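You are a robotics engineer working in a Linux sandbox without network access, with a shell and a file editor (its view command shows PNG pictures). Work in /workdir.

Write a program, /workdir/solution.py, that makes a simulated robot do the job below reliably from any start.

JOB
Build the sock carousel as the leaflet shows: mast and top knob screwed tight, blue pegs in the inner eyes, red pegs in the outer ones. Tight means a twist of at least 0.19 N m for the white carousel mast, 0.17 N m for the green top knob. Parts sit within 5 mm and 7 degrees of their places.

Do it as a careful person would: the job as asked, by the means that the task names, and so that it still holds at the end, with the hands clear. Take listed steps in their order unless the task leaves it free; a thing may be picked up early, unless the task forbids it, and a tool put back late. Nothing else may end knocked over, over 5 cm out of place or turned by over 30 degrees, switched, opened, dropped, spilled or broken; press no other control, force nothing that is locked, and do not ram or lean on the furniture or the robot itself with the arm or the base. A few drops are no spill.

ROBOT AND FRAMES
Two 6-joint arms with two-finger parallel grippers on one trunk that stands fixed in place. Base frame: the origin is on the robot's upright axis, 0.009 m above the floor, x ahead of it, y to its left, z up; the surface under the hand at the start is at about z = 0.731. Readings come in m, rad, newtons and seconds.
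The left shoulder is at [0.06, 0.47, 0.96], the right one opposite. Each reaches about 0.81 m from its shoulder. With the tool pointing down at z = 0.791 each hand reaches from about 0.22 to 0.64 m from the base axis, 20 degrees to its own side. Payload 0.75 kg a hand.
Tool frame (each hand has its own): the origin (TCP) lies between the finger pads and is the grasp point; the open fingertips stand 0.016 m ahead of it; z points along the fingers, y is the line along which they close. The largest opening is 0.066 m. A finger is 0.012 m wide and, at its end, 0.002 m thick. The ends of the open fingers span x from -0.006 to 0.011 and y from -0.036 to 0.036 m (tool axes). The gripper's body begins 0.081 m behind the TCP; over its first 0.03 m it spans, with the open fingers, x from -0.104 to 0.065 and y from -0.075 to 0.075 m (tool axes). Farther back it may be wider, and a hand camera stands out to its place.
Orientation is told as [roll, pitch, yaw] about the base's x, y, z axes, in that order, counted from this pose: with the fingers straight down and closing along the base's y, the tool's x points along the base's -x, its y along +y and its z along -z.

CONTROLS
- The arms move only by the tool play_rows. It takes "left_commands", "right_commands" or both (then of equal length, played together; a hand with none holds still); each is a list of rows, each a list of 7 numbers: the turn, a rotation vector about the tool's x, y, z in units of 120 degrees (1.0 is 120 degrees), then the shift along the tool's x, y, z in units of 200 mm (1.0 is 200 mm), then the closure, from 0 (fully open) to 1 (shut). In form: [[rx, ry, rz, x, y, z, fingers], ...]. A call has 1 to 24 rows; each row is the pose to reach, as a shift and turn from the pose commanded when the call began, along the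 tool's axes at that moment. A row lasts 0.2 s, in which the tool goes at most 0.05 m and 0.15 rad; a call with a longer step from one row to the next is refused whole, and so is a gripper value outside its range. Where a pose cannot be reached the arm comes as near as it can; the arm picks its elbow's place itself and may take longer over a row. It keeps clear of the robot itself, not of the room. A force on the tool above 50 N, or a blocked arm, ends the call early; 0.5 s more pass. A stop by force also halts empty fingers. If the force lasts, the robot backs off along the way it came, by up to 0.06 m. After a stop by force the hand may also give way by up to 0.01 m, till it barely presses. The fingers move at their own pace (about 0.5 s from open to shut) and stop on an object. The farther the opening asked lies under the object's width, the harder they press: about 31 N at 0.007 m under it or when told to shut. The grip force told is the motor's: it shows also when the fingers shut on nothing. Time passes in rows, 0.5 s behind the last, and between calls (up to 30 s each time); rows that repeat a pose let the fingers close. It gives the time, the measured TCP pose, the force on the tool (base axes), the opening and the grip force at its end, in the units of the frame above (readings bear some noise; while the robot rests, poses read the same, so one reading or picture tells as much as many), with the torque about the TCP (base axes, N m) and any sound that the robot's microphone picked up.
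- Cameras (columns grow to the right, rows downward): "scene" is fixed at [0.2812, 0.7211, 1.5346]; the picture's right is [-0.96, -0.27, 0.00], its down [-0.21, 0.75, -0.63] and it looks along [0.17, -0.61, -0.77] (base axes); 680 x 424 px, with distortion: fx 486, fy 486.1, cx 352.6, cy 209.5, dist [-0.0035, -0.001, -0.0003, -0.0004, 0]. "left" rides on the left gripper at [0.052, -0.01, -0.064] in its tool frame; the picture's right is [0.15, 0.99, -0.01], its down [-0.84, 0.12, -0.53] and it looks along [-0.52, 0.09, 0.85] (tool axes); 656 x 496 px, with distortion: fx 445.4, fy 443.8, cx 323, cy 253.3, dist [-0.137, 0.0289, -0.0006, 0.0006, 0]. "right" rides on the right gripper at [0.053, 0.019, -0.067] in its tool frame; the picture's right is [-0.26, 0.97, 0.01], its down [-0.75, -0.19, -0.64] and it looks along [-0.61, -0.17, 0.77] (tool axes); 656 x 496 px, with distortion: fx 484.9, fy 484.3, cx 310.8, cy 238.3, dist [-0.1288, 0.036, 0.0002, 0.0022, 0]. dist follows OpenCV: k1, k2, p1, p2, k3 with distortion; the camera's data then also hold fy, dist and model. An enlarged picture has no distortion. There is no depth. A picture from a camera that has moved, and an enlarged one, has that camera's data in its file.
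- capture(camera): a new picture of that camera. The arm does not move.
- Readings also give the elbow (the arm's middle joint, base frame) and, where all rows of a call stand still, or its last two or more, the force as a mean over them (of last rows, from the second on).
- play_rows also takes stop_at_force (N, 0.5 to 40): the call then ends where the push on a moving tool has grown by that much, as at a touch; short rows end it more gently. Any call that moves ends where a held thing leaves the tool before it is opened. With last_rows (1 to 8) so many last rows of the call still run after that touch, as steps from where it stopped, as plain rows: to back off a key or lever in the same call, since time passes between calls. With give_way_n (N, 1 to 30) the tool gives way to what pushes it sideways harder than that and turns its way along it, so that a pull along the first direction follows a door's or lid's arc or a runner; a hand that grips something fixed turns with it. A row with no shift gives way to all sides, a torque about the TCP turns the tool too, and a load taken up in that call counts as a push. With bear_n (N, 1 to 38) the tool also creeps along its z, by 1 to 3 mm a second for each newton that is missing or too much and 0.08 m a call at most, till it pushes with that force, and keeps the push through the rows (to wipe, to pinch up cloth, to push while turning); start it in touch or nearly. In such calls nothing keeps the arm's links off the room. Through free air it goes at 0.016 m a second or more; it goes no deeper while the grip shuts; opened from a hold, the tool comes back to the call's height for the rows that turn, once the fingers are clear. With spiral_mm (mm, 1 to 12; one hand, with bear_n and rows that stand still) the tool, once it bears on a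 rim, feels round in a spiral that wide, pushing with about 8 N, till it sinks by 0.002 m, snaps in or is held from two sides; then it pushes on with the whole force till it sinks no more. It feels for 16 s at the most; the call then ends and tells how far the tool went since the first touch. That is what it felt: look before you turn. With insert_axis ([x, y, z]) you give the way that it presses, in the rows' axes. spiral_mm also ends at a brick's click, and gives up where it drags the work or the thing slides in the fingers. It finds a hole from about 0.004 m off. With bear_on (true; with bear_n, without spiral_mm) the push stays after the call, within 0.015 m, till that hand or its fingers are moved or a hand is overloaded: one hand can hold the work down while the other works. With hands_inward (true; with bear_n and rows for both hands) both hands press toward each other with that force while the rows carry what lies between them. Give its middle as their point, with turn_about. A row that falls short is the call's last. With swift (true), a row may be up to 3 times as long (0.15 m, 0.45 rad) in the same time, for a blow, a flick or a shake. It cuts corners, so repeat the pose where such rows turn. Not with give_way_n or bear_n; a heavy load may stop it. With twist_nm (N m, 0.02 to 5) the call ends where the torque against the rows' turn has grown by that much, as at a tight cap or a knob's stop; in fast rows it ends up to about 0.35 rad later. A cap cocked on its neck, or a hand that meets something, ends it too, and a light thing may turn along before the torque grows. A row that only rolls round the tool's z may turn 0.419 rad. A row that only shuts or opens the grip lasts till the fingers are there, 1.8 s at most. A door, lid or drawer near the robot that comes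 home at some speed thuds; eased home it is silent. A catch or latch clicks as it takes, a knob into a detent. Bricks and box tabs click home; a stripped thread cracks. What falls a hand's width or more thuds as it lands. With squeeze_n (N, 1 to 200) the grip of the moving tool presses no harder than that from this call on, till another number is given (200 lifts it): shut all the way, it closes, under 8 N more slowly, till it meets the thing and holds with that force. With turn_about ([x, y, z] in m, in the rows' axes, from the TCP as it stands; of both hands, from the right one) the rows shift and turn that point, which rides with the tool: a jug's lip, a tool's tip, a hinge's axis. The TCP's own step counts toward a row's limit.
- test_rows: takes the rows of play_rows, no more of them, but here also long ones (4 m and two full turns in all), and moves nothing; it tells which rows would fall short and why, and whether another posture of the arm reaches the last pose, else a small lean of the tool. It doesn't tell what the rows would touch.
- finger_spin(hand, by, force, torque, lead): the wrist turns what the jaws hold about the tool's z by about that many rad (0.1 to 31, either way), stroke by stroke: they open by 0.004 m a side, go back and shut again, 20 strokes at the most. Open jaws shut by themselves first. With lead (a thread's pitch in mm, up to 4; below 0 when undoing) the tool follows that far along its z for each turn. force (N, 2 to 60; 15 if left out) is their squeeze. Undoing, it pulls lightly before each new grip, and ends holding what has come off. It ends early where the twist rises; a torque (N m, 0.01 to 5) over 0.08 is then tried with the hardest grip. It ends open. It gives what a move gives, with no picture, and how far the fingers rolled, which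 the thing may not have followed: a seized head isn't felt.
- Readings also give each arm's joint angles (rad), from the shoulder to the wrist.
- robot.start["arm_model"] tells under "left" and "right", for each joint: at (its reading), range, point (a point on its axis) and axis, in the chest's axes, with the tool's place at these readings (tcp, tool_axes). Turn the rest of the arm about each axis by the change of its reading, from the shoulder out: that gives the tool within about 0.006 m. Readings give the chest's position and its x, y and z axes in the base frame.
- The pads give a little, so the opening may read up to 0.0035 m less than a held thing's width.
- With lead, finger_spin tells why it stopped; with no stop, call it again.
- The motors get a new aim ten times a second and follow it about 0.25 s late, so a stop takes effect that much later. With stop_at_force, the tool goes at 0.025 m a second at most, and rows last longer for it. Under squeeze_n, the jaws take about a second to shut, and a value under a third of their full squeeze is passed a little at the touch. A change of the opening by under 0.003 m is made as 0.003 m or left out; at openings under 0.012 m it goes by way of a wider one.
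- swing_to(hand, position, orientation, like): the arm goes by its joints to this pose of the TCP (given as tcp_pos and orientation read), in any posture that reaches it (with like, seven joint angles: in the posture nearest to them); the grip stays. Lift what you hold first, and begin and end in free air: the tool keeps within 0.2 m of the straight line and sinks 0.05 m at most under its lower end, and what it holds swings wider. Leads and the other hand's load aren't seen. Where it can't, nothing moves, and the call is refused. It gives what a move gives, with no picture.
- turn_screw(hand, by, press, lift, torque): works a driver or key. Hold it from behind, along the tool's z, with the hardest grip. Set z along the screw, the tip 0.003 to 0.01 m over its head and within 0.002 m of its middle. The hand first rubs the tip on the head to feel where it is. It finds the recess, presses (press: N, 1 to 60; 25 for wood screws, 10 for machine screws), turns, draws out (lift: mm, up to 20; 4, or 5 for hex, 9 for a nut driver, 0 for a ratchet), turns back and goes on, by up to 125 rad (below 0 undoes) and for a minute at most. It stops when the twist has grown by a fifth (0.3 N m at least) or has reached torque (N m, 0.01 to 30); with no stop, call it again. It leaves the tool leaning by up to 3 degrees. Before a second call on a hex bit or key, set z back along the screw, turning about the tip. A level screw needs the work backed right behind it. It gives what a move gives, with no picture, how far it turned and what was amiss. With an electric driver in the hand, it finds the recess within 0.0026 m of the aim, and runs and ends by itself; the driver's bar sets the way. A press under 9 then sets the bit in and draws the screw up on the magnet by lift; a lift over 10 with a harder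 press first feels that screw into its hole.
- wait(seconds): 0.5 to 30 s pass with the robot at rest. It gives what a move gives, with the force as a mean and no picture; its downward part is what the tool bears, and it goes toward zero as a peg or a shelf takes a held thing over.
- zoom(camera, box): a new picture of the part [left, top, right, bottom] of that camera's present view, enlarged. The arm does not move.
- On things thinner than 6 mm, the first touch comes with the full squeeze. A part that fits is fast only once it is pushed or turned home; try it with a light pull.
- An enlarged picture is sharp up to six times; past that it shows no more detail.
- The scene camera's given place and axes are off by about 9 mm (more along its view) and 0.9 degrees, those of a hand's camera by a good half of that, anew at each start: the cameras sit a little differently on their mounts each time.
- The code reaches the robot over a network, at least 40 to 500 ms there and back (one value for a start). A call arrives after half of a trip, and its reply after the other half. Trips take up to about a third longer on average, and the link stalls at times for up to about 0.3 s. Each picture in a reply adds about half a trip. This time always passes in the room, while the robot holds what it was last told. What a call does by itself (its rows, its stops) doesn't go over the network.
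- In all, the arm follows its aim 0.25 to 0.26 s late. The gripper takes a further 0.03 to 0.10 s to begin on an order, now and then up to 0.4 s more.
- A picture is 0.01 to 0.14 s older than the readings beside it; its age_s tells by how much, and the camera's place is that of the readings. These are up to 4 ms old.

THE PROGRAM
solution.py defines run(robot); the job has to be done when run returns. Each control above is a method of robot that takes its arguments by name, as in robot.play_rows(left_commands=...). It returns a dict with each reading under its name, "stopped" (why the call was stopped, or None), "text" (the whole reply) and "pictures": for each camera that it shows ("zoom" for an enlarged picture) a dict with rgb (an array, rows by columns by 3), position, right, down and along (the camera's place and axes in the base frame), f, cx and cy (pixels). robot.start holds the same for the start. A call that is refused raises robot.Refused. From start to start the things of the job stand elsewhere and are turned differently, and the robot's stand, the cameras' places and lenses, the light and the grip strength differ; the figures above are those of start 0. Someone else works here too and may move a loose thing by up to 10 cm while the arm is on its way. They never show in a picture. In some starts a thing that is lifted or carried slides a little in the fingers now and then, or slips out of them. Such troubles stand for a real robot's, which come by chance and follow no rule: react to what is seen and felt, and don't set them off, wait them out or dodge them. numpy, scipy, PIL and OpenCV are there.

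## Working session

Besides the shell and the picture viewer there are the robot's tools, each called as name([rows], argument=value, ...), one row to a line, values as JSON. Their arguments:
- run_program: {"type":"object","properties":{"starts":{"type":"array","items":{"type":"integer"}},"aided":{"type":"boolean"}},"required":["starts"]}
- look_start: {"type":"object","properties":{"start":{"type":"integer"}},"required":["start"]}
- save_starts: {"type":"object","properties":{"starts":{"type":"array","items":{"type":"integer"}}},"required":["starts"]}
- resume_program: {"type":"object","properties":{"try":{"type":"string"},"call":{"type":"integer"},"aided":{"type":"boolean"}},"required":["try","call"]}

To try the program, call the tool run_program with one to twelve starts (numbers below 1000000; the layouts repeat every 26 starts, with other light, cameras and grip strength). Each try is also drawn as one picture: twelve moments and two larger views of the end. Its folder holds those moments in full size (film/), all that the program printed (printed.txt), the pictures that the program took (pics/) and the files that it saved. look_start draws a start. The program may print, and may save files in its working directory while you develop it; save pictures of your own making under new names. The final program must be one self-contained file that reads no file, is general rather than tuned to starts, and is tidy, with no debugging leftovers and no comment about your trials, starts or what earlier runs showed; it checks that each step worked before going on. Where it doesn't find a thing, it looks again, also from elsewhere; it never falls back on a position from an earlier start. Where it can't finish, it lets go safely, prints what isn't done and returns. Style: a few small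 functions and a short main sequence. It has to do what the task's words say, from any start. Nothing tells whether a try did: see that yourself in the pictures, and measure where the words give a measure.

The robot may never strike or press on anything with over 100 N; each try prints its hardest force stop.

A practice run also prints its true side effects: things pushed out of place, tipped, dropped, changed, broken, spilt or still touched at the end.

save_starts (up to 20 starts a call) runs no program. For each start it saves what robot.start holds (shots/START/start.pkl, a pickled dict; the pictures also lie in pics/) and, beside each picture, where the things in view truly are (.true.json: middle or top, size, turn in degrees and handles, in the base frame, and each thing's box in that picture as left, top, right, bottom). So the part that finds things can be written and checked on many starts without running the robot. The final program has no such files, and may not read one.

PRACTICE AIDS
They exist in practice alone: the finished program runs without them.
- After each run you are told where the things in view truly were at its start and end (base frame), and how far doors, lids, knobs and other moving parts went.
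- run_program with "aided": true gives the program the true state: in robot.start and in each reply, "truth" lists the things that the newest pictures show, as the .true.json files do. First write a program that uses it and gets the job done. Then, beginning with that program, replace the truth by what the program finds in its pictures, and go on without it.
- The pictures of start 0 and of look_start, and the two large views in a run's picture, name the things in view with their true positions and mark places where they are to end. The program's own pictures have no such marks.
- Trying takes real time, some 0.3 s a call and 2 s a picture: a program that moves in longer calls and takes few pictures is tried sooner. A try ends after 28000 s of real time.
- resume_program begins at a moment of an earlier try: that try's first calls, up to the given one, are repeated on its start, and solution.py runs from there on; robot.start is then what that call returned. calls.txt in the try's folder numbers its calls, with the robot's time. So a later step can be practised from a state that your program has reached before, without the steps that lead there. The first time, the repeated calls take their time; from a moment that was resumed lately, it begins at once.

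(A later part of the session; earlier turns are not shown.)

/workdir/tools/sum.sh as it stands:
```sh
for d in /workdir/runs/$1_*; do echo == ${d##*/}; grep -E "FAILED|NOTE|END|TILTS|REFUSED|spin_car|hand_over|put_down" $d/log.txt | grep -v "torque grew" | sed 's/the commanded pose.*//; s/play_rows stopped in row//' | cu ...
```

```bash
cd /workdir; sh tools/sum.sh 041; wc -l src/*.py
```

```text
== 041_start29
 137  257.0    FAILED in line_up a part is not where it was
 225  441.7    FAILED in line_up a part is not where it was
 225  441.7  put_down 
 233  454.0   NOTE play_rows heard: thud
 351  707.4  hand_over 
 364  731.3    FAILED in shut_on the fingers did not close on the part
 393  785.5  NOTE play_rows heard: thud stopped in row 8 (left hand): the held thing left the tool; 
 393  785.5  FAILED in take_stock the part slipped out of the fingers
 394  786.5  NOTE play_rows heard: thud, thud
 482  942.4   FAILED in approach no hand can get at the part
 569 1128.3   FAILED in approach no hand can get at the part
 674 1378.4   FAILED in inspect a part is not where it seemed to be
 674 1378.4 TILTS
 674 1378.4 END real 1647 cpu 383 rss 405
== 041_start31
 495  981.6   FAILED in put_on the part would not go in
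 574 1149.1  hand_over 
 590 1194.5  hand_over 
1136 2354.0  spin_carousel 
1209 2507.7  spin_carousel 
1279 2662.2  spin_carousel 
1326 2781.6 TILTS bcollar 0 ghub 0 warm 2 bpeg 3 rpeg 2 warm 2 bpeg 1 rpeg 3 warm 2 bpeg 1 rpeg 2 warm 2 bpeg 2 rpeg 3 wmast 0
1326 2781.6 END real 4111 cpu 439 rss 391
== 041_start33
 103  185.4   NOTE  3 (right hand): the held thing left the tool; 
 520  909.9  spin_carousel 
 954 1648.0   FAILED in approach something is in the fingers' way
1396 2415.2  spin_carousel 
1457 2548.7 TILTS ghub 0 warm 2 bpeg 3 rpeg 1 warm 2 bpeg 4 rpeg 3 warm 2 bpeg 3 rpeg 2 warm 2 bpeg 2 rpeg 2 wmast 0 gknob 0
1457 2548.7 END real 3619 cpu 401 rss 396
== 041_start34
 956 1857.1   FAILED in approach a part is not where it was
1165 2334.3  spin_carousel 
1250 2509.9  spin_carousel 
1357 2737.6 TILTS bcollar 0 ghub 0 warm 2 bpeg 2 rpeg 2 warm 2 bpeg 2 rpeg 2 warm 2 bpeg 2 rpeg 2 warm 2 bpeg 2 rpeg 3 wmast 0
1357 2737.6 END real 3771 cpu 332 rss 397
== 041_start36
1145 1923.5  spin_carousel 
1225 2062.5 TILTS bcollar 0 ghub 0 warm 2 bpeg 3 rpeg 3 warm 2 bpeg 2 rpeg 4 warm 2 bpeg 2 rpeg 3 warm 2 bpeg 3 rpeg 1 wmast 0
1225 2062.5 END real 3251 cpu 396 rss 393
== 041_start37
  99  190.4   NOTE  3 (left hand): the held thing left the tool; 
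 100  191.5   NOTE  1 (left hand): the held thing left the tool; 
1037 1706.0  spin_carousel 
1111 1844.3  spin_carousel 
1159 1958.1 TILTS bcollar 0 ghub 0 warm 2 bpeg 1 rpeg 4 warm 2 bpeg 3 rpeg 3 warm 2 bpeg 2 rpeg 5 warm 2 bpeg 3 rpeg 4 wmast 0
1159 1958.1 END real 2946 cpu 350 rss 394
== 041_start38
 463  907.7     FAILED in watch_load a part is not where it was
 546 1066.5  hand_over 
 606 1170.7    FAILED in line_up the part would not line up with its seat
 606 1170.7  put_down 
 793 1576.6  spin_carousel 
 818 1624.3  hand_over 
 835 1657.8  hand_over 
1598 3111.4  spin_carousel 
1658 3237.0 TILTS ghub 0 warm 2 bpeg 2 rpeg 2 warm 2 bpeg 3 rpeg 1 warm 2 bpeg 1 rpeg 1 warm 2 bpeg 2 rpeg 2 wmast 0 gknob 0
1658 3237.0 END real 4548 cpu 529 rss 396
== 041_start9
  85  163.1    FAILED in approach the carousel is not where it was
 488  828.1  spin_carousel 
1084 1871.2   NOTE  2 (right hand): the force on the tool passed its limit at 61 N (the readings are from after the stop); 
1255 2204.4  spin_carousel 
1335 2356.4 TILTS bcollar 0 ghub 0 warm 2 bpeg 2 rpeg 1 warm 2 bpeg 1 rpeg 3 warm 2 bpeg 2 rpeg 4 warm 2 bpeg 2 rpeg 3 wmast 0
1335 2356.4 END real 3640 cpu 495 rss 397
  130 src/10_geometry.py
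   68 src/20_picture.py
  132 src/30_shapes.py
   44 src/32_parts.py
   45 src/33_job.py
   97 src/35_fit.py
   93 src/40_calibrate.py
  169 src/45_find.py
  133 src/50_hand.py
  143 src/55_bench.py
  166 src/60_stock.py
  178 src/65_plan.py
  309 src/70_act.py
   73 src/90_main.py
 1780 total
```

```bash
cd /workdir; cat src/70_act.py src/90_main.py
```

```text
# ---------------------------------------------------------------- handling the parts

def approach(bench, move):
    """Brings the open fingers round the body, which is measured anew on the way."""
    if move.cost == np.inf:
        raise Failed("no hand can get at the part")
    hand, body, planned = move.hand, move.body, move.body.pose
    hand.opening = min(move.width + PLAY, OPEN)
    go_to(bench, hand, move.pose @ shift(-STAND_OFF * Z))
    for back in (25 * MM, 0):
        with contextlib.suppress(Failed if body is bench.other(hand).load else ()):
            (locate_carousel if body in bench.built else locate)(bench, body, [hand.capture()])
        goal = spun_like(body.pose, planned, keyed=body.shape in (HUB, ARM)) @ inv(planned) @ move.pose
        if not back:
            hand.settle(goal @ shift(-24 * MM * Z), 0.6 * MM + 0.1 * (hand.opening - move.width), PAD)
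        hand.slide(goal @ shift(-back * Z))
    if not hand.settle(goal, 1.2 * MM, PAD):
        raise Failed("something is in the fingers' way")


def shut_on(hand, width, squeeze=200):
    hand.grip(0, squeeze_n=squeeze)
    if not -6 * MM < hand.gap - width < 3 * MM:
        raise Failed("the fingers did not close on the part")


def let_go(hand):
    """Opens the fingers a little and draws them back."""
    hand.load = None
    hand.press(0)
    hand.grip(hand.gap + PLAY)
    hand.slide(hand.tool @ shift(-STAND_OFF * 0.7 * Z))


def check_load(bench, hand):
    """Measures how the part lies in the fingers; returns the picture."""
    picture = hand.capture()
    locate(bench, hand.load, [picture], apply(hand.tool, PAD))
    hand.hold = inv(hand.tool) @ hand.load.pose
    return picture


def watch_load(bench, hand, point):
    """Pictures by the other hand, shifted so that both hands agree on where the part is gripped."""
    pictures = look_around(bench, bench.other(hand), point, 2, 55 * DEG)
    check_load(bench, hand)
    locate(bench, hand.load, pictures, apply(hand.tool, PAD))
    mismatch = shift(apply(hand.tool, PAD) - apply(hand.load.pose @ inv(hand.hold), PAD))
    for picture in pictures:
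        picture.camera = mismatch @ picture.camera
        displace(picture.covers, mismatch)
    displace([hand.load], mismatch)
    hand.hold = inv(hand.tool) @ hand.load.pose
    return pictures


def measure_seat(bench, move, step):
    """Measures the held part and the seat in the same pictures; returns the seat as seen."""
    hand, seat = move.hand, move.body
    pictures = [check_load(bench, hand)]
    point = entry(seat, step, hand.load)
    if not shows_well(bench, pictures[0], seat.base, point):
        pictures = watch_load(bench, hand, point)
    return seat._replace(base=locate_carousel(bench, seat.base, pictures))


def has_entered(bench, move, step, left):
    """In doubt it goes by the height left to the hand. A peg is never drawn back: it would pull the carousel over."""
    try:
        seat, part = measure_seat(bench, move, step), move.hand.load
    except Failed:
        return left < 3 * MM or step.shape is PEG
    aside, left = norm(part.to_local(entry(seat, step, part))[:2]), (part.pose - resting_pose(seat, step, part))[2, 3]
    return aside < (8 if step.shape is PEG else 3.5) * MM and left < max(3.5 * MM, 0.45 * step.depth)


def take(bench, move):
    hand = move.hand
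    approach(bench, move)
    hold = inv(hand.tool) @ move.body.pose
    shut_on(hand, move.width)
    hand.load, hand.hold, hand.width = move.body, hold, move.width


def pick_up(bench, move):
    take(bench, move)
    bench.loose.remove(move.body)
    move.hand.slide(shift(LIFT * Z) @ move.hand.tool)
    check_load(bench, move.hand)


def hand_over(bench, giver, step):
    offer, move = plan_hand_over(bench, giver, step)
    go_to(bench, giver, offer)
    giver.load.pose = offer @ giver.hold
    take(bench, move)
    let_go(giver)
    check_load(bench, move.hand)


def lower(hand, goal):
    """Goes down to the goal in short steps for as long as nothing stops it; returns the height left."""
    left = hand.tool[2, 3] - goal[2, 3]
    while left > 0.8 * MM:
        hand.slide(shift(max(left - 11 * MM, -1.5 * MM) * Z) @ goal, 6 * MM)
        before, left = left, hand.tool[2, 3] - goal[2, 3]
        if before - left < 0.8 * MM:
            break
    return left


def line_up(bench, move, step, nudge):
    """Holds the part just over its seat; returns the tool's pose with the part in it."""
    hand, part = move.hand, move.hand.load
    for tolerance in (3, 3, 3.5, 4, 5, 6):
        goal = shift(nudge) @ resting_pose(measure_seat(bench, move, step), step, part) @ inv(hand.hold)
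        above, tip = shift((step.depth * part.scale + 4 * MM) * Z) @ goal, hand.hold[:3, 3]
        miss = apply(above, tip) - apply(hand.tool, tip)
        if norm(miss) < tolerance * MM and norm(rotvec(inv(above) @ hand.tool)) < tolerance * DEG:
            hand.settle(above, 0.7 * MM, tip)
            return goal
        if norm(miss[:2]) > 6 * MM:
            hand.slide(shift(max(-miss[2], 0) * Z) @ above)
        hand.slide(above)
        if not hand.settle(above, 1.8 * MM, tip):
            break
    raise Failed("the part would not line up with its seat")


def look_back(bench, hand, step, part):
    """Checks a part that has just been let go; in doubt it looks from two more sides."""
    seat, picture = bench.not_home[part], hand.capture()
    in_sight = all(shows_well(bench, picture, body, part.core) for body in (part, seat.base))
    if not (in_sight and is_in_seat(bench, step, seat, part, [picture]) or look_into(bench, step, seat, part)):
        raise Failed("the part did not stay in its seat")


def choose_seat(bench, hand, step):
    """The move that puts the hand's load on; where there is none, the other hand takes the load over."""
    for _ in range(3):
        move = turn_to_suit(bench, lambda: plan_put(bench, hand, step, hand.hold, hand.width))
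        if move.cost < np.inf:
            return move
        hand_over(bench, hand, step)
        hand = bench.other(hand)
    raise Failed("no seat is within reach")


def put_on(bench, move, step):
    hand, part, depth = move.hand, move.hand.load, step.depth * bench.foot.scale
    go_to(bench, hand, shift((depth + HOVER) * Z) @ move.pose)
    for nudge in np.array([0 * X, 0 * X, X, -X, Y, -Y]) * 1.8 * MM:
        goal = line_up(bench, move, step, apply(turn(Z, heading(move.pose[:3, 1]) + np.pi / 2), nudge))
        if has_entered(bench, move, step, lower(hand, goal)):
            break
        hand.slide(shift((depth + 8 * MM) * Z) @ goal)
    else:
        raise Failed("the part would not go in")
    part.pose = resting_pose(move.body, step, part)
    bench.build_in(part, move.body)
    let_go(hand)
    look_back(bench, hand, step, part)


def put_down(bench, hand):
    pose = plan_put_down(bench, hand)
    go_to(bench, hand, shift(LIFT * Z) @ pose)
    lower(hand, pose)
    hand.load.pose = hand.tool @ hand.hold
    bench.loose.append(hand.load)
    let_go(hand)


def spin_carousel(bench, angle):
    move = plan_spin(bench, angle)
    hand = move.hand
    approach(bench, move)
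    hand.grip(move.width + 3 * MM)
    spins = arc(bench, angle, 4 + int(abs(angle) / 0.07))
    arrived = hand.follow(inverse(hand.side, spins @ hand.tool))
    displace(bench.built, spins[-1])
    let_go(hand)
    locate_carousel(bench, move.body, [hand.capture()])
    if not arrived:
        raise Failed("the carousel would not turn")


def turn_to_suit(bench, plan):
    """Turns the carousel where that helps the move much; returns the move."""
    angle = best_spin(bench, plan)
    if angle:
        spin_carousel(bench, angle)
    return plan()


def drag_foot(bench, move, way):
    hand, most = move.hand, np.array([0.2, 0.03, 0.03, 0.08, 0.1, 0.05])
    approach(bench, move)
    shut_on(hand, move.width)
    for goal in inverse(hand.side, shift(np.outer(np.r_[eased(3 + int(norm(way) / 0.015)), 1, 1], way)) @ hand.tool):
        before = hand.tool
        hand.follow(np.linspace(hand.goal, goal, 4)[1:])
        if hand.gap < move.width - 7 * MM:
            break
        hand.trim = np.clip(hand.trim + 0.6 * (goal - hand.joints), -most, most)
        displace(bench.built, shift((hand.tool - before)[:3, 3] * [1, 1, 0]))
    let_go(hand)
    locate_carousel(bench, bench.foot, [hand.capture()])


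def bring_foot_in_reach(bench):
    for _ in range(3):
        way, gain = best_stand(bench)
        move = plan_lead(bench, [bench.foot], DRAG_GRIPS, shift(np.outer([0, 0.5, 1], way))) if gain > 0.6 else NO_MOVE
        if move.cost < np.inf:
            drag_foot(bench, move, way)


# ---------------------------------------------------------------- screwing and pressing home

SCREW_GRIPS = {MAST: (133, 34 * MM), KNOB: (12, 29 * MM)}
PITCH, STROKE, TIGHT = 1.25 * MM, 5.4, 0.36
ROLL, DROOP = np.eye(6)[5], 7 * DEG


def screw_pose(hand, part, roll):
    centre = part.point(z=SCREW_GRIPS[part.shape][0]) + PAD * Z
    return shift(centre) @ turn(Z, heading(centre - SHOULDER[hand.side])) @ frame(DOWN) @ turn(Z, roll)


def regrip(bench, hand, part, roll, squeeze):
    """Rolls the open hand back, centres it on the part and grips again."""
    width = SCREW_GRIPS[part.shape][1] * part.scale
    hand.press(0)
    hand.grip(width + PLAY)
    hand.follow([hand.goal + ROLL * share * (roll - hand.goal[5]) for share in np.linspace(0, 1, 4)])
    hand.anchor()
    hand.settle(screw_pose(hand, locate_carousel(bench, part, [hand.capture()]), roll), 0.8 * MM, PAD * Z)
    hand.press(0)
    shut_on(hand, width, squeeze)


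def run_down(hand):
    """One light stroke; returns whether the part still ran freely."""
    hand.press(11)
    return hand.follow(hand.goal + np.outer(np.linspace(0, STROKE, 41)[1:], ROLL), twist_nm=0.12)


def pull_tight(hand):
    """Bears down, so that the foot does not turn along, and twists in small steps; returns whether it got tight."""
    hand.press(24)
    for q in hand.goal + np.outer(np.arange(1, 50) * 0.015, ROLL):
        hand.follow([q] * 3)
        if hand.read("ft_torque")[2] > TIGHT:
            return True
    return False


def screw_home(bench, part):
    bring_foot_in_reach(bench)
    hand, seat = bench.nearest_hand(bench.foot.point()), bench.not_home[part]
    approach(bench, Move(0, hand, part, screw_pose(hand, part, -STROKE / 2), SCREW_GRIPS[part.shape][1] * part.scale))
    for _ in range(16):
        regrip(bench, hand, part, -STROKE / 2, 16)
        ran_freely = run_down(hand)
        left = (part.pose - seat.base.place(seat.pose))[2, 3]
        displace([part], shift(-min(left, PITCH * (hand.joints[5] + STROKE / 2) / (2 * np.pi)) * Z))
        if not ran_freely:
            break
    regrip(bench, hand, part, -0.5, 200)
    is_tight = pull_tight(hand)
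    let_go(hand)
    hand.slide(shift(30 * MM * Z) @ hand.tool)
    if not is_tight or not sits_in(locate_carousel(bench, part, [hand.capture()]), seat.base.place(seat.pose)):
        raise Failed("the part did not screw down tight")


def push_along(hand, pose, way, most):
    """Pushes along a line through the pose; whenever the tool stops sinking it pushes harder, up to that force."""
    force = 3
    while force <= most and norm(hand.read("force")) < 43:
        left = (pose - hand.tool)[:3, 3] @ way
        if left < -32 * MM or not hand.press(force, way, shift(-left * way) @ pose):
            break
        force += 3 * (left - (pose - hand.tool)[:3, 3] @ way < 1.5 * MM)
    hand.press(0)


def press_home(bench, step, peg):
    """The eye grips the peg and its arm droops under the push, so the hand tilts along with it."""
    seat, forces = bench.not_home[peg], [27, 33, 36]
    droop = lambda: about(seat.base.point(z=8), turn(seat.base.pose[:3, 1], np.array([0, DROOP])))
    while not sits_in(peg, seat.base.place(seat.pose)):
        if not forces:
            raise Failed("the peg would not go home")
        move = turn_to_suit(bench, lambda: plan_lead(bench, [peg], PRESS_GRIPS, droop() @ shift(-15 * MM * Z)))
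        approach(bench, move)
        hand = move.hand
        home = spun_like(seat.base.place(seat.pose), peg.pose, keyed=False)
        level = home @ inv(peg.pose) @ hand.tool
        shut_on(hand, move.width)
        push_along(hand, droop()[1] @ level, -(droop()[1] @ home)[:3, 2], forces.pop(0))
        hand.grip(0, squeeze_n=8)
        hand.slide(level)
        peg.pose = home
        let_go(hand)
        look_back(bench, hand, step, peg)


# ---------------------------------------------------------------- the job

def is_done(bench, step):
    return len(of_kind(bench.built, step)) == COUNT[step.shape] and not of_kind(bench.not_home, step)


def fetch(bench, step):
    """Picks up a part for this step; returns the hand that holds it."""
    if step.shape is MAST:
        bring_foot_in_reach(bench)
    for part in of_kind(bench.loose, step):
        if part.share < (0.45 if part.upright else 1):
            inspect(bench, part)
    move = turn_to_suit(bench, lambda: plan_transfer(bench, step))
    pick_up(bench, move)
    return move.hand


def advance(bench, step):
    """Puts the step's next part on or, if that is done, brings it home."""
    if not bench.not_home:
        return put_on(bench, choose_seat(bench, bench.holder() or fetch(bench, step), step), step)
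    part = next(iter(bench.not_home))
    if step.shape is PEG:
        press_home(bench, step, part)
    elif step.shape in SCREW_GRIPS:
        screw_home(bench, part)
    part.pose = resting_pose(bench.not_home.pop(part), step._replace(rise=0), part)


def free_hands(bench, keep_load):
    for hand in bench.hands:
        if hand.holds():
            if not keep_load:
                put_down(bench, hand)
        elif hand.load or clearance(bench, hand, hand.joints, hand.gap).min() < 15 * MM:
            let_go(hand)


def persist(bench, action, *step):
    """Does it; after a setback in a step it frees the hands and looks at everything again, then it tries anew."""
    for bench.setbacks in range(7):
        try:
            if bench.setbacks and step:
                free_hands(bench, keep_load=bench.setbacks % 2 == 1)
                take_stock(bench, *step)
            return action(bench, *step)
        except bench.errors as error:
            reason = error
            print(f"Setback: {reason}")
    raise Failed(reason)


def raise_hands(bench):
    for hand in bench.hands:
        hand.travel(np.linspace(hand.goal, hand.goal - [0, 0.25, 0, 0, 0, 0], 9))


def run(robot):
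    bench = Bench(robot)
    try:
        raise_hands(bench)
        persist(bench, get_bearings)
        for step in STEPS:
            while not is_done(bench, step):
                persist(bench, advance, step)
    except bench.errors as error:
        print(f"Giving up: {error}. Not done: {', '.join(step.name for step in STEPS if not is_done(bench, step))}.")
        with contextlib.suppress(*bench.errors):
            free_hands(bench, keep_load=False)
    for hand in bench.hands:
        with contextlib.suppress(*bench.errors):
            park(bench, hand)
```

```bash
cd /workdir; cat src/33_job.py src/50_hand.py src/55_bench.py
```

```text
# ---------------------------------------------------------------- the leaflet's steps, and ways to grip each part

Step = namedtuple("Step", "name shape colour base seats depth rise", defaults=[0])
Grip = namedtuple("Grip", "pose width cost")
QUARTERS, ALL_ROUND = turn(Z, np.arange(0, 360, 90) * DEG), turn(Z, np.arange(0, 360, 15) * DEG)
ROLLED = [turn(X, roll * DEG) @ way for roll in range(0, 360, 90) for way in QUARTERS[::2]]
SYMMETRY = {FOOT: ALL_ROUND, MAST: ALL_ROUND, COLLAR: np.r_[ALL_ROUND, ALL_ROUND @ about(4.5 * MM * Z, turn(X, np.pi))],
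            HUB: QUARTERS, ARM: QUARTERS[:1], KNOB: ALL_ROUND, PEG: ALL_ROUND}


def offset(x, z):
    return shift(np.array([x, 0, z]) * MM)


# A part slides in by the depth; by the rise it then still has to be screwed or pressed home.
STEPS = [Step("white mast", MAST, "white", FOOT, [offset(0, 32)], 6 * MM, rise=6 * MM),
         Step("black collar", COLLAR, "black", MAST, [offset(0, 135)], 57 * MM),
         Step("green hub", HUB, "green", MAST, [offset(0, 144)], 48 * MM),
         Step("white arms", ARM, "white", HUB, QUARTERS @ offset(SOCKET, 6) @ turn(Y, 1.5 * DEG), 25 * MM),
         Step("green knob", KNOB, "green", HUB, [offset(0, 39.5)], 2 * MM, rise=9 * MM),
         Step("blue pegs", PEG, "blue", ARM, [offset(INNER_EYE, -29.1)], 45 * MM, rise=15 * MM),
         Step("red pegs", PEG, "red", ARM, [offset(OUTER_EYE, -29.1)], 45 * MM, rise=15 * MM)]
COUNT = {MAST: 1, COLLAR: 1, HUB: 1, ARM: 4, KNOB: 1, PEG: 4}


def grips(x, z, width, pitches, turns=QUARTERS[:1], cost=0.0):
    """Grips across the part's y at that point. At a pitch above 0 the camera looks from lower down and sees more."""
    return [Grip(offset(x, z) @ turned @ turn(Y, -pitch * DEG) @ frame(DOWN), width * MM,
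                 cost + abs(pitch - 10) / 60 + ramp(-pitch, 0, 30)) for pitch in pitches for turned in turns]


STEEP, FLAT, UNDER = [-45, -35, -25, -12, 0, 10, 18, 25, 31, 37, 45], [-105, -90, -75, -60, 60, 75, 90, 105], [*range(120, 250, 20)]
GRIPS = {MAST: grips(0, 128, 34, STEEP) + grips(0, 100, 25.2, FLAT + [-125, -45, 45, 125]) + grips(0, 65, 25.2, FLAT, cost=1.5),
         COLLAR: grips(0, 7, 32, STEEP + FLAT),
         HUB: grips(0, 15, 58, STEEP + FLAT + UNDER),
         ARM: grips(2, 29, 12, STEEP + FLAT) + grips(2, 29, 12, STEEP + FLAT, QUARTERS[2:3], 0.7)
         + grips(0, 8, 12, UNDER, QUARTERS, 2) + grips(26, 26.5, 10.5, (-30, 0, 30), ROLLED, 4) + grips(82, 26.5, 10.5, (-30, 0, 30), ROLLED, 6),
         KNOB: grips(0, 12, 29, STEEP + FLAT) + grips(0, 1.5, 54, FLAT + UNDER, cost=2),
         PEG: grips(0, 66.5, 23.6, STEEP + FLAT) + grips(0, 55, 17, FLAT + UNDER, cost=1.5) + grips(0, 22, 9, FLAT + UNDER, cost=3)}
DRAG_GRIPS = grips(0, 33, 32, STEEP + [60])
SPIN_GRIPS = grips(26, 25, 12, (-15, 0, 15), QUARTERS[::2])
PRESS_GRIPS = grips(0, 67.5, 23.6, STEEP)
PAD = np.array([3.5, 0, 12]) * MM


# ---------------------------------------------------------------- one hand

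OPEN = 66 * MM
PARKED = np.array([-0.2, -0.6, 2.0, 0, 1.5, 0])
SAG = np.array([0, 2.2, 1.55, 0, 0, 0]) / 1000
STIFFNESS = np.array([43, 265, 227, 78, 37, 10])
FRICTION = np.array([2.4, 5.5, 3.4, 1.5, 2.3, 3.5]) / 1000


def eased(count):
    return 0.5 - 0.5 * np.cos(np.pi * np.arange(1, count + 1) / count)


class Hand:
    """An arm with its gripper and camera. Poses and joint angles are the true ones unless called otherwise."""

    def __init__(self, robot, side, last_reply):
        self.robot, self.side, self.reply, self.parked = robot, side, last_reply, PARKED * MIRROR[side]
        data = robot.start["pictures"][side]
        axes = Rotation.from_matrix(np.c_[data["right"], data["down"], data["along"]]).as_matrix()
        self.mount = self.told_mount = inv(self.told_pose()) @ frame(axes, data["position"])
        self.offsets, self.trim, self.colour_cast = np.zeros(6), np.zeros(6), np.array([0, -0.05])
        self.aim, self.goal, self.opening = self.told_pose(), self.joints, OPEN
        self.load, self.hold, self.width = None, None, None

    def read(self, name):
        return np.array(self.reply[f"{self.side}_{name}"])

    def told_pose(self):
        return frame(Rotation.from_euler("xyz", self.read("orientation")).as_matrix() @ DOWN, self.read("tcp_pos"))

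    def motor_joints(self):
        return inverse(self.side, self.told_pose())

    @property
    def joints(self):
        return self.motor_joints() + self.offsets

    @property
    def tool(self):
        return forward(self.side, self.joints)

    @property
    def gap(self):
        return float(self.read("finger_gap"))

    def holds(self):
        return bool(self.load) and self.gap > self.width - 7 * MM

    def command(self, q, step):
        """The pose to ask for so that the soft joints, moving by that step, come to these angles."""
        fore = 4.54 * np.sin(q[1] + q[2])
        load = np.array([0, 7.84 * np.sin(q[1]) + 1.41 * np.cos(q[1]) + fore, fore, 0, 0, 0])
        way = np.clip(step / (0.05 * abs(step[:5]).max() + 1e-6), -1, 1)
        return forward(self.side, q - self.offsets + self.trim - SAG * load + way * (FRICTION + 0.0008 * abs(load)))

    def play(self, aims, **options):
        """Plays rows to these commanded poses; returns whether it got to the end."""
        rows = []
        for begin, end in zip([self.aim, *aims], aims):
            step = inv(begin) @ end
            rolls = norm(step[:3, 3]) + norm(step[:2, 2]) < 1e-7
            count = 1 + int(max(norm(step[:3, 3]) / 0.048, norm(rotvec(step)) / (0.41 if rolls else 0.147)))
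            rows.extend(blend(begin, end, np.arange(1, count + 1) / count))
        for first in range(0, len(rows), 24):
            steps = inv(self.aim) @ rows[first:first + 24]
            numbers = np.c_[rotvec(steps) / (120 * DEG), steps[:, :3, 3] / 0.2, [1 - self.opening / OPEN] * len(steps)]
            self.reply.update(self.robot.play_rows(**{self.side + "_commands": numbers.tolist()}, **options))
            self.aim = self.aim @ steps[-1]
            if self.reply["stopped"]:
                self.aim, self.goal = self.told_pose(), self.joints
                break
        if self.load and not self.holds():
            raise Failed("the part slipped out of the fingers")
        return not self.reply["stopped"]

    def anchor(self):
        """Rows only give steps: this makes the commanded pose known again. Not for use near the other hand."""
        axes = self.aim[:3, :3] @ DOWN
        orientation = np.array([np.arctan2(axes[2, 1], axes[2, 2]), -np.arcsin(np.clip(axes[2, 0], -1, 1)), heading(axes[:, 0])])
        self.reply.update(self.robot.swing_to(hand=self.side, position=self.aim[:3, 3].tolist(), orientation=orientation.tolist(),
                                              like=self.read("joint angles").tolist()))

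    def follow(self, path, **options):
        aims = [self.command(q, step) for q, step in zip(path, np.diff([self.goal, *path], axis=0))]
        self.goal = path[-1]
        return self.play(aims, **options)

    def travel(self, path):
        """Moves along a path of the joints at an even speed."""
        poses = forward(self.side, path)
        steps = inv(poses[:-1]) @ poses[1:]
        rows = np.cumsum([0, *np.maximum(norm(steps[:, :3, 3], axis=1) / 0.03, norm(rotvec(steps), axis=1) / 0.095)])
        times = rows[-1] * eased(3 + int(rows[-1]))
        return self.follow(np.column_stack([np.interp(times, rows, angles) for angles in path.T]))

    def slide(self, pose, pace=12 * MM):
        """Moves straight, by about that much a row."""
        begin = forward(self.side, self.goal)
        step = inv(begin) @ pose
        count = 2 + int((norm(step[:3, 3]) + 0.2 * norm(rotvec(step))) / pace)
        path = inverse(self.side, blend(begin, pose, eased(count)))
        if joint_room(path[-1]) < -0.12 or abs(np.diff([self.goal, *path], axis=0)).max() > 1:
            raise Failed("a pose is out of reach")
        return self.follow(path)

    def settle(self, pose, tolerance, point):
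        """Each move ends a little off at random: repeats it until that point of the tool is near enough."""
        for patience in np.arange(8) * 0.25 * MM:
            if norm((apply(self.tool, point) - apply(pose, point)) * [1, 1, 0.6]) < tolerance + patience:
                return True
            self.goal = self.joints
            self.follow([inverse(self.side, pose)])
        return False

    def press(self, force, way=-Z, pose=None):
        """Pushes with about that force from where the tool stands, or through the pose; with 0 the arm rests without strain."""
        before, self.goal = [self.joints] * 2 if pose is None else inverse(self.side, shift([-MM * way, 0 * way]) @ pose)
        frames = np.array([shift(SHOULDER[self.side]), *chain(self.side, self.goal)])
        torques = np.cross(apply(frames[6], PAD * Z) - frames[:6, :3, 3], force * way)
        self.trim = np.einsum("ni,nij,nj->n", torques, frames[:6, :3, :3], JOINT_AXES) / STIFFNESS
        return self.play([self.command(self.goal, self.goal - before)] * 2)

    def grip(self, opening, **options):
        self.opening = np.clip(opening, 0, OPEN)
        self.play([self.aim], **options)

    def capture(self):
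        if self.load:
            self.load.pose = self.tool @ self.hold
        return Picture(self, self.robot.capture(camera=self.side)["pictures"][self.side])


# ---------------------------------------------------------------- the bench, and moving about over it

class Bench:
    """The hands, and what is known of the table and the things on it."""

    def __init__(self, robot):
        last_reply = dict(robot.start)
        self.hands = [Hand(robot, side, last_reply) for side in SHOULDER]
        self.errors = (Failed, robot.Refused)
        self.height, self.table = 0.75, np.ones(GRID)
        self.fixtures, self.loose, self.built = [Body(TRUNK, "black", np.eye(4))], [], []
        self.trays, self.tray_regions = [], {}
        self.not_home, self.setbacks = {}, 0

    @property
    def foot(self):
        return self.built[0]

    def bodies(self, *but):
        loads = [hand.load for hand in self.hands if hand.load]
        return [body for body in self.fixtures + self.trays + self.loose + self.built + loads if body not in but]

    def in_view(self, *but):
        return self.bodies(*but) + [body for hand in self.hands if hand.load for body in fingers(hand.tool, hand.gap)]

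    def model(self, step):
        return Body(step.shape, step.colour, np.eye(4), self.foot.scale)

    def build_in(self, part, seat):
        self.built.append(part)
        self.not_home[part] = seat

    def holder(self):
        return next((hand for hand in self.hands if hand.load), None)

    def other(self, hand):
        return self.hands[hand is self.hands[0]]

    def nearest_hand(self, point):
        return min(self.hands, key=lambda hand: norm(point - SHOULDER[hand.side]))

    def within_table(self, points):
        return look_up(self.table, cells_of(points[..., :2] - CORNER))


def of_kind(bodies, step):
    return [body for body in bodies if (body.shape, body.colour) == (step.shape, step.colour)]


def hand_balls(hand, q, gap, with_load):
    """Centres and radii of balls that cover the fingers, the gripper, its cameras, the forearm and the load."""
    balls = [(0, y, -92, 27) for y in (-54, -27, 0, 27, 54)] + [(55, hand.mount[1, 3] / MM, -75, 23)]
    balls += [(-80, 0, -130, 42), (-40, 0, -112, 28), (0, 0, -130, 40), (0, 0, -170, 40)]
    for sign, z in itertools.product((1, -1), (15.2, 11, 5, -3, -14, -28, -45, -62)):
        sections = finger(sign, gap / MM).sections / MM
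        length, radius, x, y = (np.interp(z, sections[:, 0], column) for column in sections.T[2:])
        balls += [(x + k * (length - radius), y, z, radius) for k in (-1, 0, 1)]
    if hand.load and with_load:
        outside = hand.load.at(hand.hold).to_world(hand.load.shape.edges[:, 0]) / MM
        balls += [(*point, 3) for point in outside[::len(outside) // 30]]
    balls, frames = np.array(balls) * MM, chain(hand.side, q)
    forearm = apply(frames[2], np.outer(np.arange(6), -0.05 * Z))
    return np.concatenate([apply(frames[5], balls[:, :3]), forearm], -2), np.r_[balls[:, 3], [0.04] * 6]


def room_at(bench, hand, points, ignored=(), planning=False):
    """How far the points are from everything but this hand and its load. Plans leave out an idle other hand."""
    room = np.minimum(points[..., 2] - bench.height + MM, 0.07)
    for body in bench.bodies(hand.load, *ignored):
        local = body.to_local(points.reshape(-1, 3)).reshape(points.shape)
        near = np.maximum(body.shape.low - local, local - body.shape.high).max(-1) < room
        room[near] = np.minimum(room[near], body.shape.distance(local[near]) * body.scale)
    other = bench.other(hand)
    if other.load or not planning:
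        centres, radii = hand_balls(other, other.goal, other.gap, with_load=False)
        room = np.minimum(room, (cdist(points.reshape(-1, 3), centres) - 1.25 * radii).min(1).reshape(room.shape))
    return room


def clearance(bench, hand, q, gap, ignored=(), planning=False):
    centres, radii = hand_balls(hand, q, gap, with_load=not planning)
    return room_at(bench, hand, centres, ignored, planning) - radii


def effort(bench, hand, poses, gap, ignored=()):
    """How awkward each series of tool poses is; infinite where it is out of reach or in collision."""
    q = inverse(hand.side, poses)
    able = (joint_room(q).min(-1) > 0.03) & (abs(np.diff(q, axis=-2)).max((-1, -2), initial=0) < 0.9)
    q, costs = q[able], np.full(able.shape, np.inf)
    if able.any():
        room = clearance(bench, hand, q, gap, ignored, planning=True).min(-2)
        strain = 1.5 * ramp(q[..., 2], 1.1, 0.45) ** 2 + ramp(q[..., 4], 0.7, 0.2) + abs(q) @ [0, 0, 0, 0.15, 0, 0.05]
        crowding = 0.1 * np.sum(ramp(room, 8 * MM, 0) ** 2, -1) + ramp(joint_room(q).min(-1), 0.15, 0)
        costs[able] = np.where(room.min(-1) > -0.5 * MM, strain.mean(-1) + crowding, np.inf)
    return costs + random.uniform(0, 0.3 * min(bench.setbacks, 3), costs.shape)


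def route(bench, hand, begin, goal):
    """A path of the joints that keeps clear of things and keeps a load over the table, and by how much it fails to."""
    shares = np.linspace(0, 1, 36)
    straight = begin + np.outer(shares, goal - begin)
    detours, trials = np.sin(np.pi * np.outer(shares, [1, 2, 3])) / [1, 2, 3], np.zeros((1, 3, 6))
    for spread in np.geomspace(0.3, 0.08, 8):
        paths = straight + detours @ trials
        room, tool = clearance(bench, hand, paths, max(hand.gap, hand.opening)).min(-1), forward(hand.side, paths)[..., :3, 3]
        wanted = np.minimum(*[room[0, k] + 0.25 * norm(tool - tool[0, k], axis=-1) for k in (0, -1)]).clip(None, 25 * MM)
        lack = np.maximum(wanted - room, 0) / (10 * MM) + 50 * np.maximum(min(0, joint_room(straight).min()) - joint_room(paths), 0)
        faults = np.sum(lack ** 2 + (0.1 * ramp(bench.within_table(tool), 0.04, 0) if hand.load else 0), 1)
        best = np.argmin(faults + norm(trials, axis=(1, 2)))
        if faults[best] < 0.7:
            break
        trials = trials[best] + np.r_[0 * trials[:1], random.normal(0, spread, (40, 3, 6)) * [0.6, 1, 1, 0.5, 1, 0.2]]
    collides = room[best].min() < min(0, room[0, 0], room[0, -1]) - 3 * MM
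    return paths[best], np.inf if collides else faults[best]


def go(bench, hand, goal):
    """Moves to these joint angles directly or, if that is clearer, by way of the parking place."""
    if abs(goal - hand.goal).max() < 1e-3:
        return
    path, fault = route(bench, hand, hand.goal, goal)
    if fault > 0.7:
        legs, faults = zip(route(bench, hand, hand.goal, hand.parked), route(bench, hand, hand.parked, goal))
        if sum(faults) < fault:
            path, fault = np.vstack(legs), sum(faults)
    if fault == np.inf:
        raise Failed("there is no clear way for the arm")
    if not hand.travel(path):
        raise Failed(f"the {hand.side} arm was stopped: {hand.reply['stopped']}")
    if norm((hand.tool - bench.other(hand).tool)[:3, 3]) > 0.3:
        hand.anchor()


def park(bench, hand):
    go(bench, hand, hand.parked)


def go_to(bench, hand, pose):
    if not bench.other(hand).load:
        park(bench, bench.other(hand))
    go(bench, hand, inverse(hand.side, pose))
```

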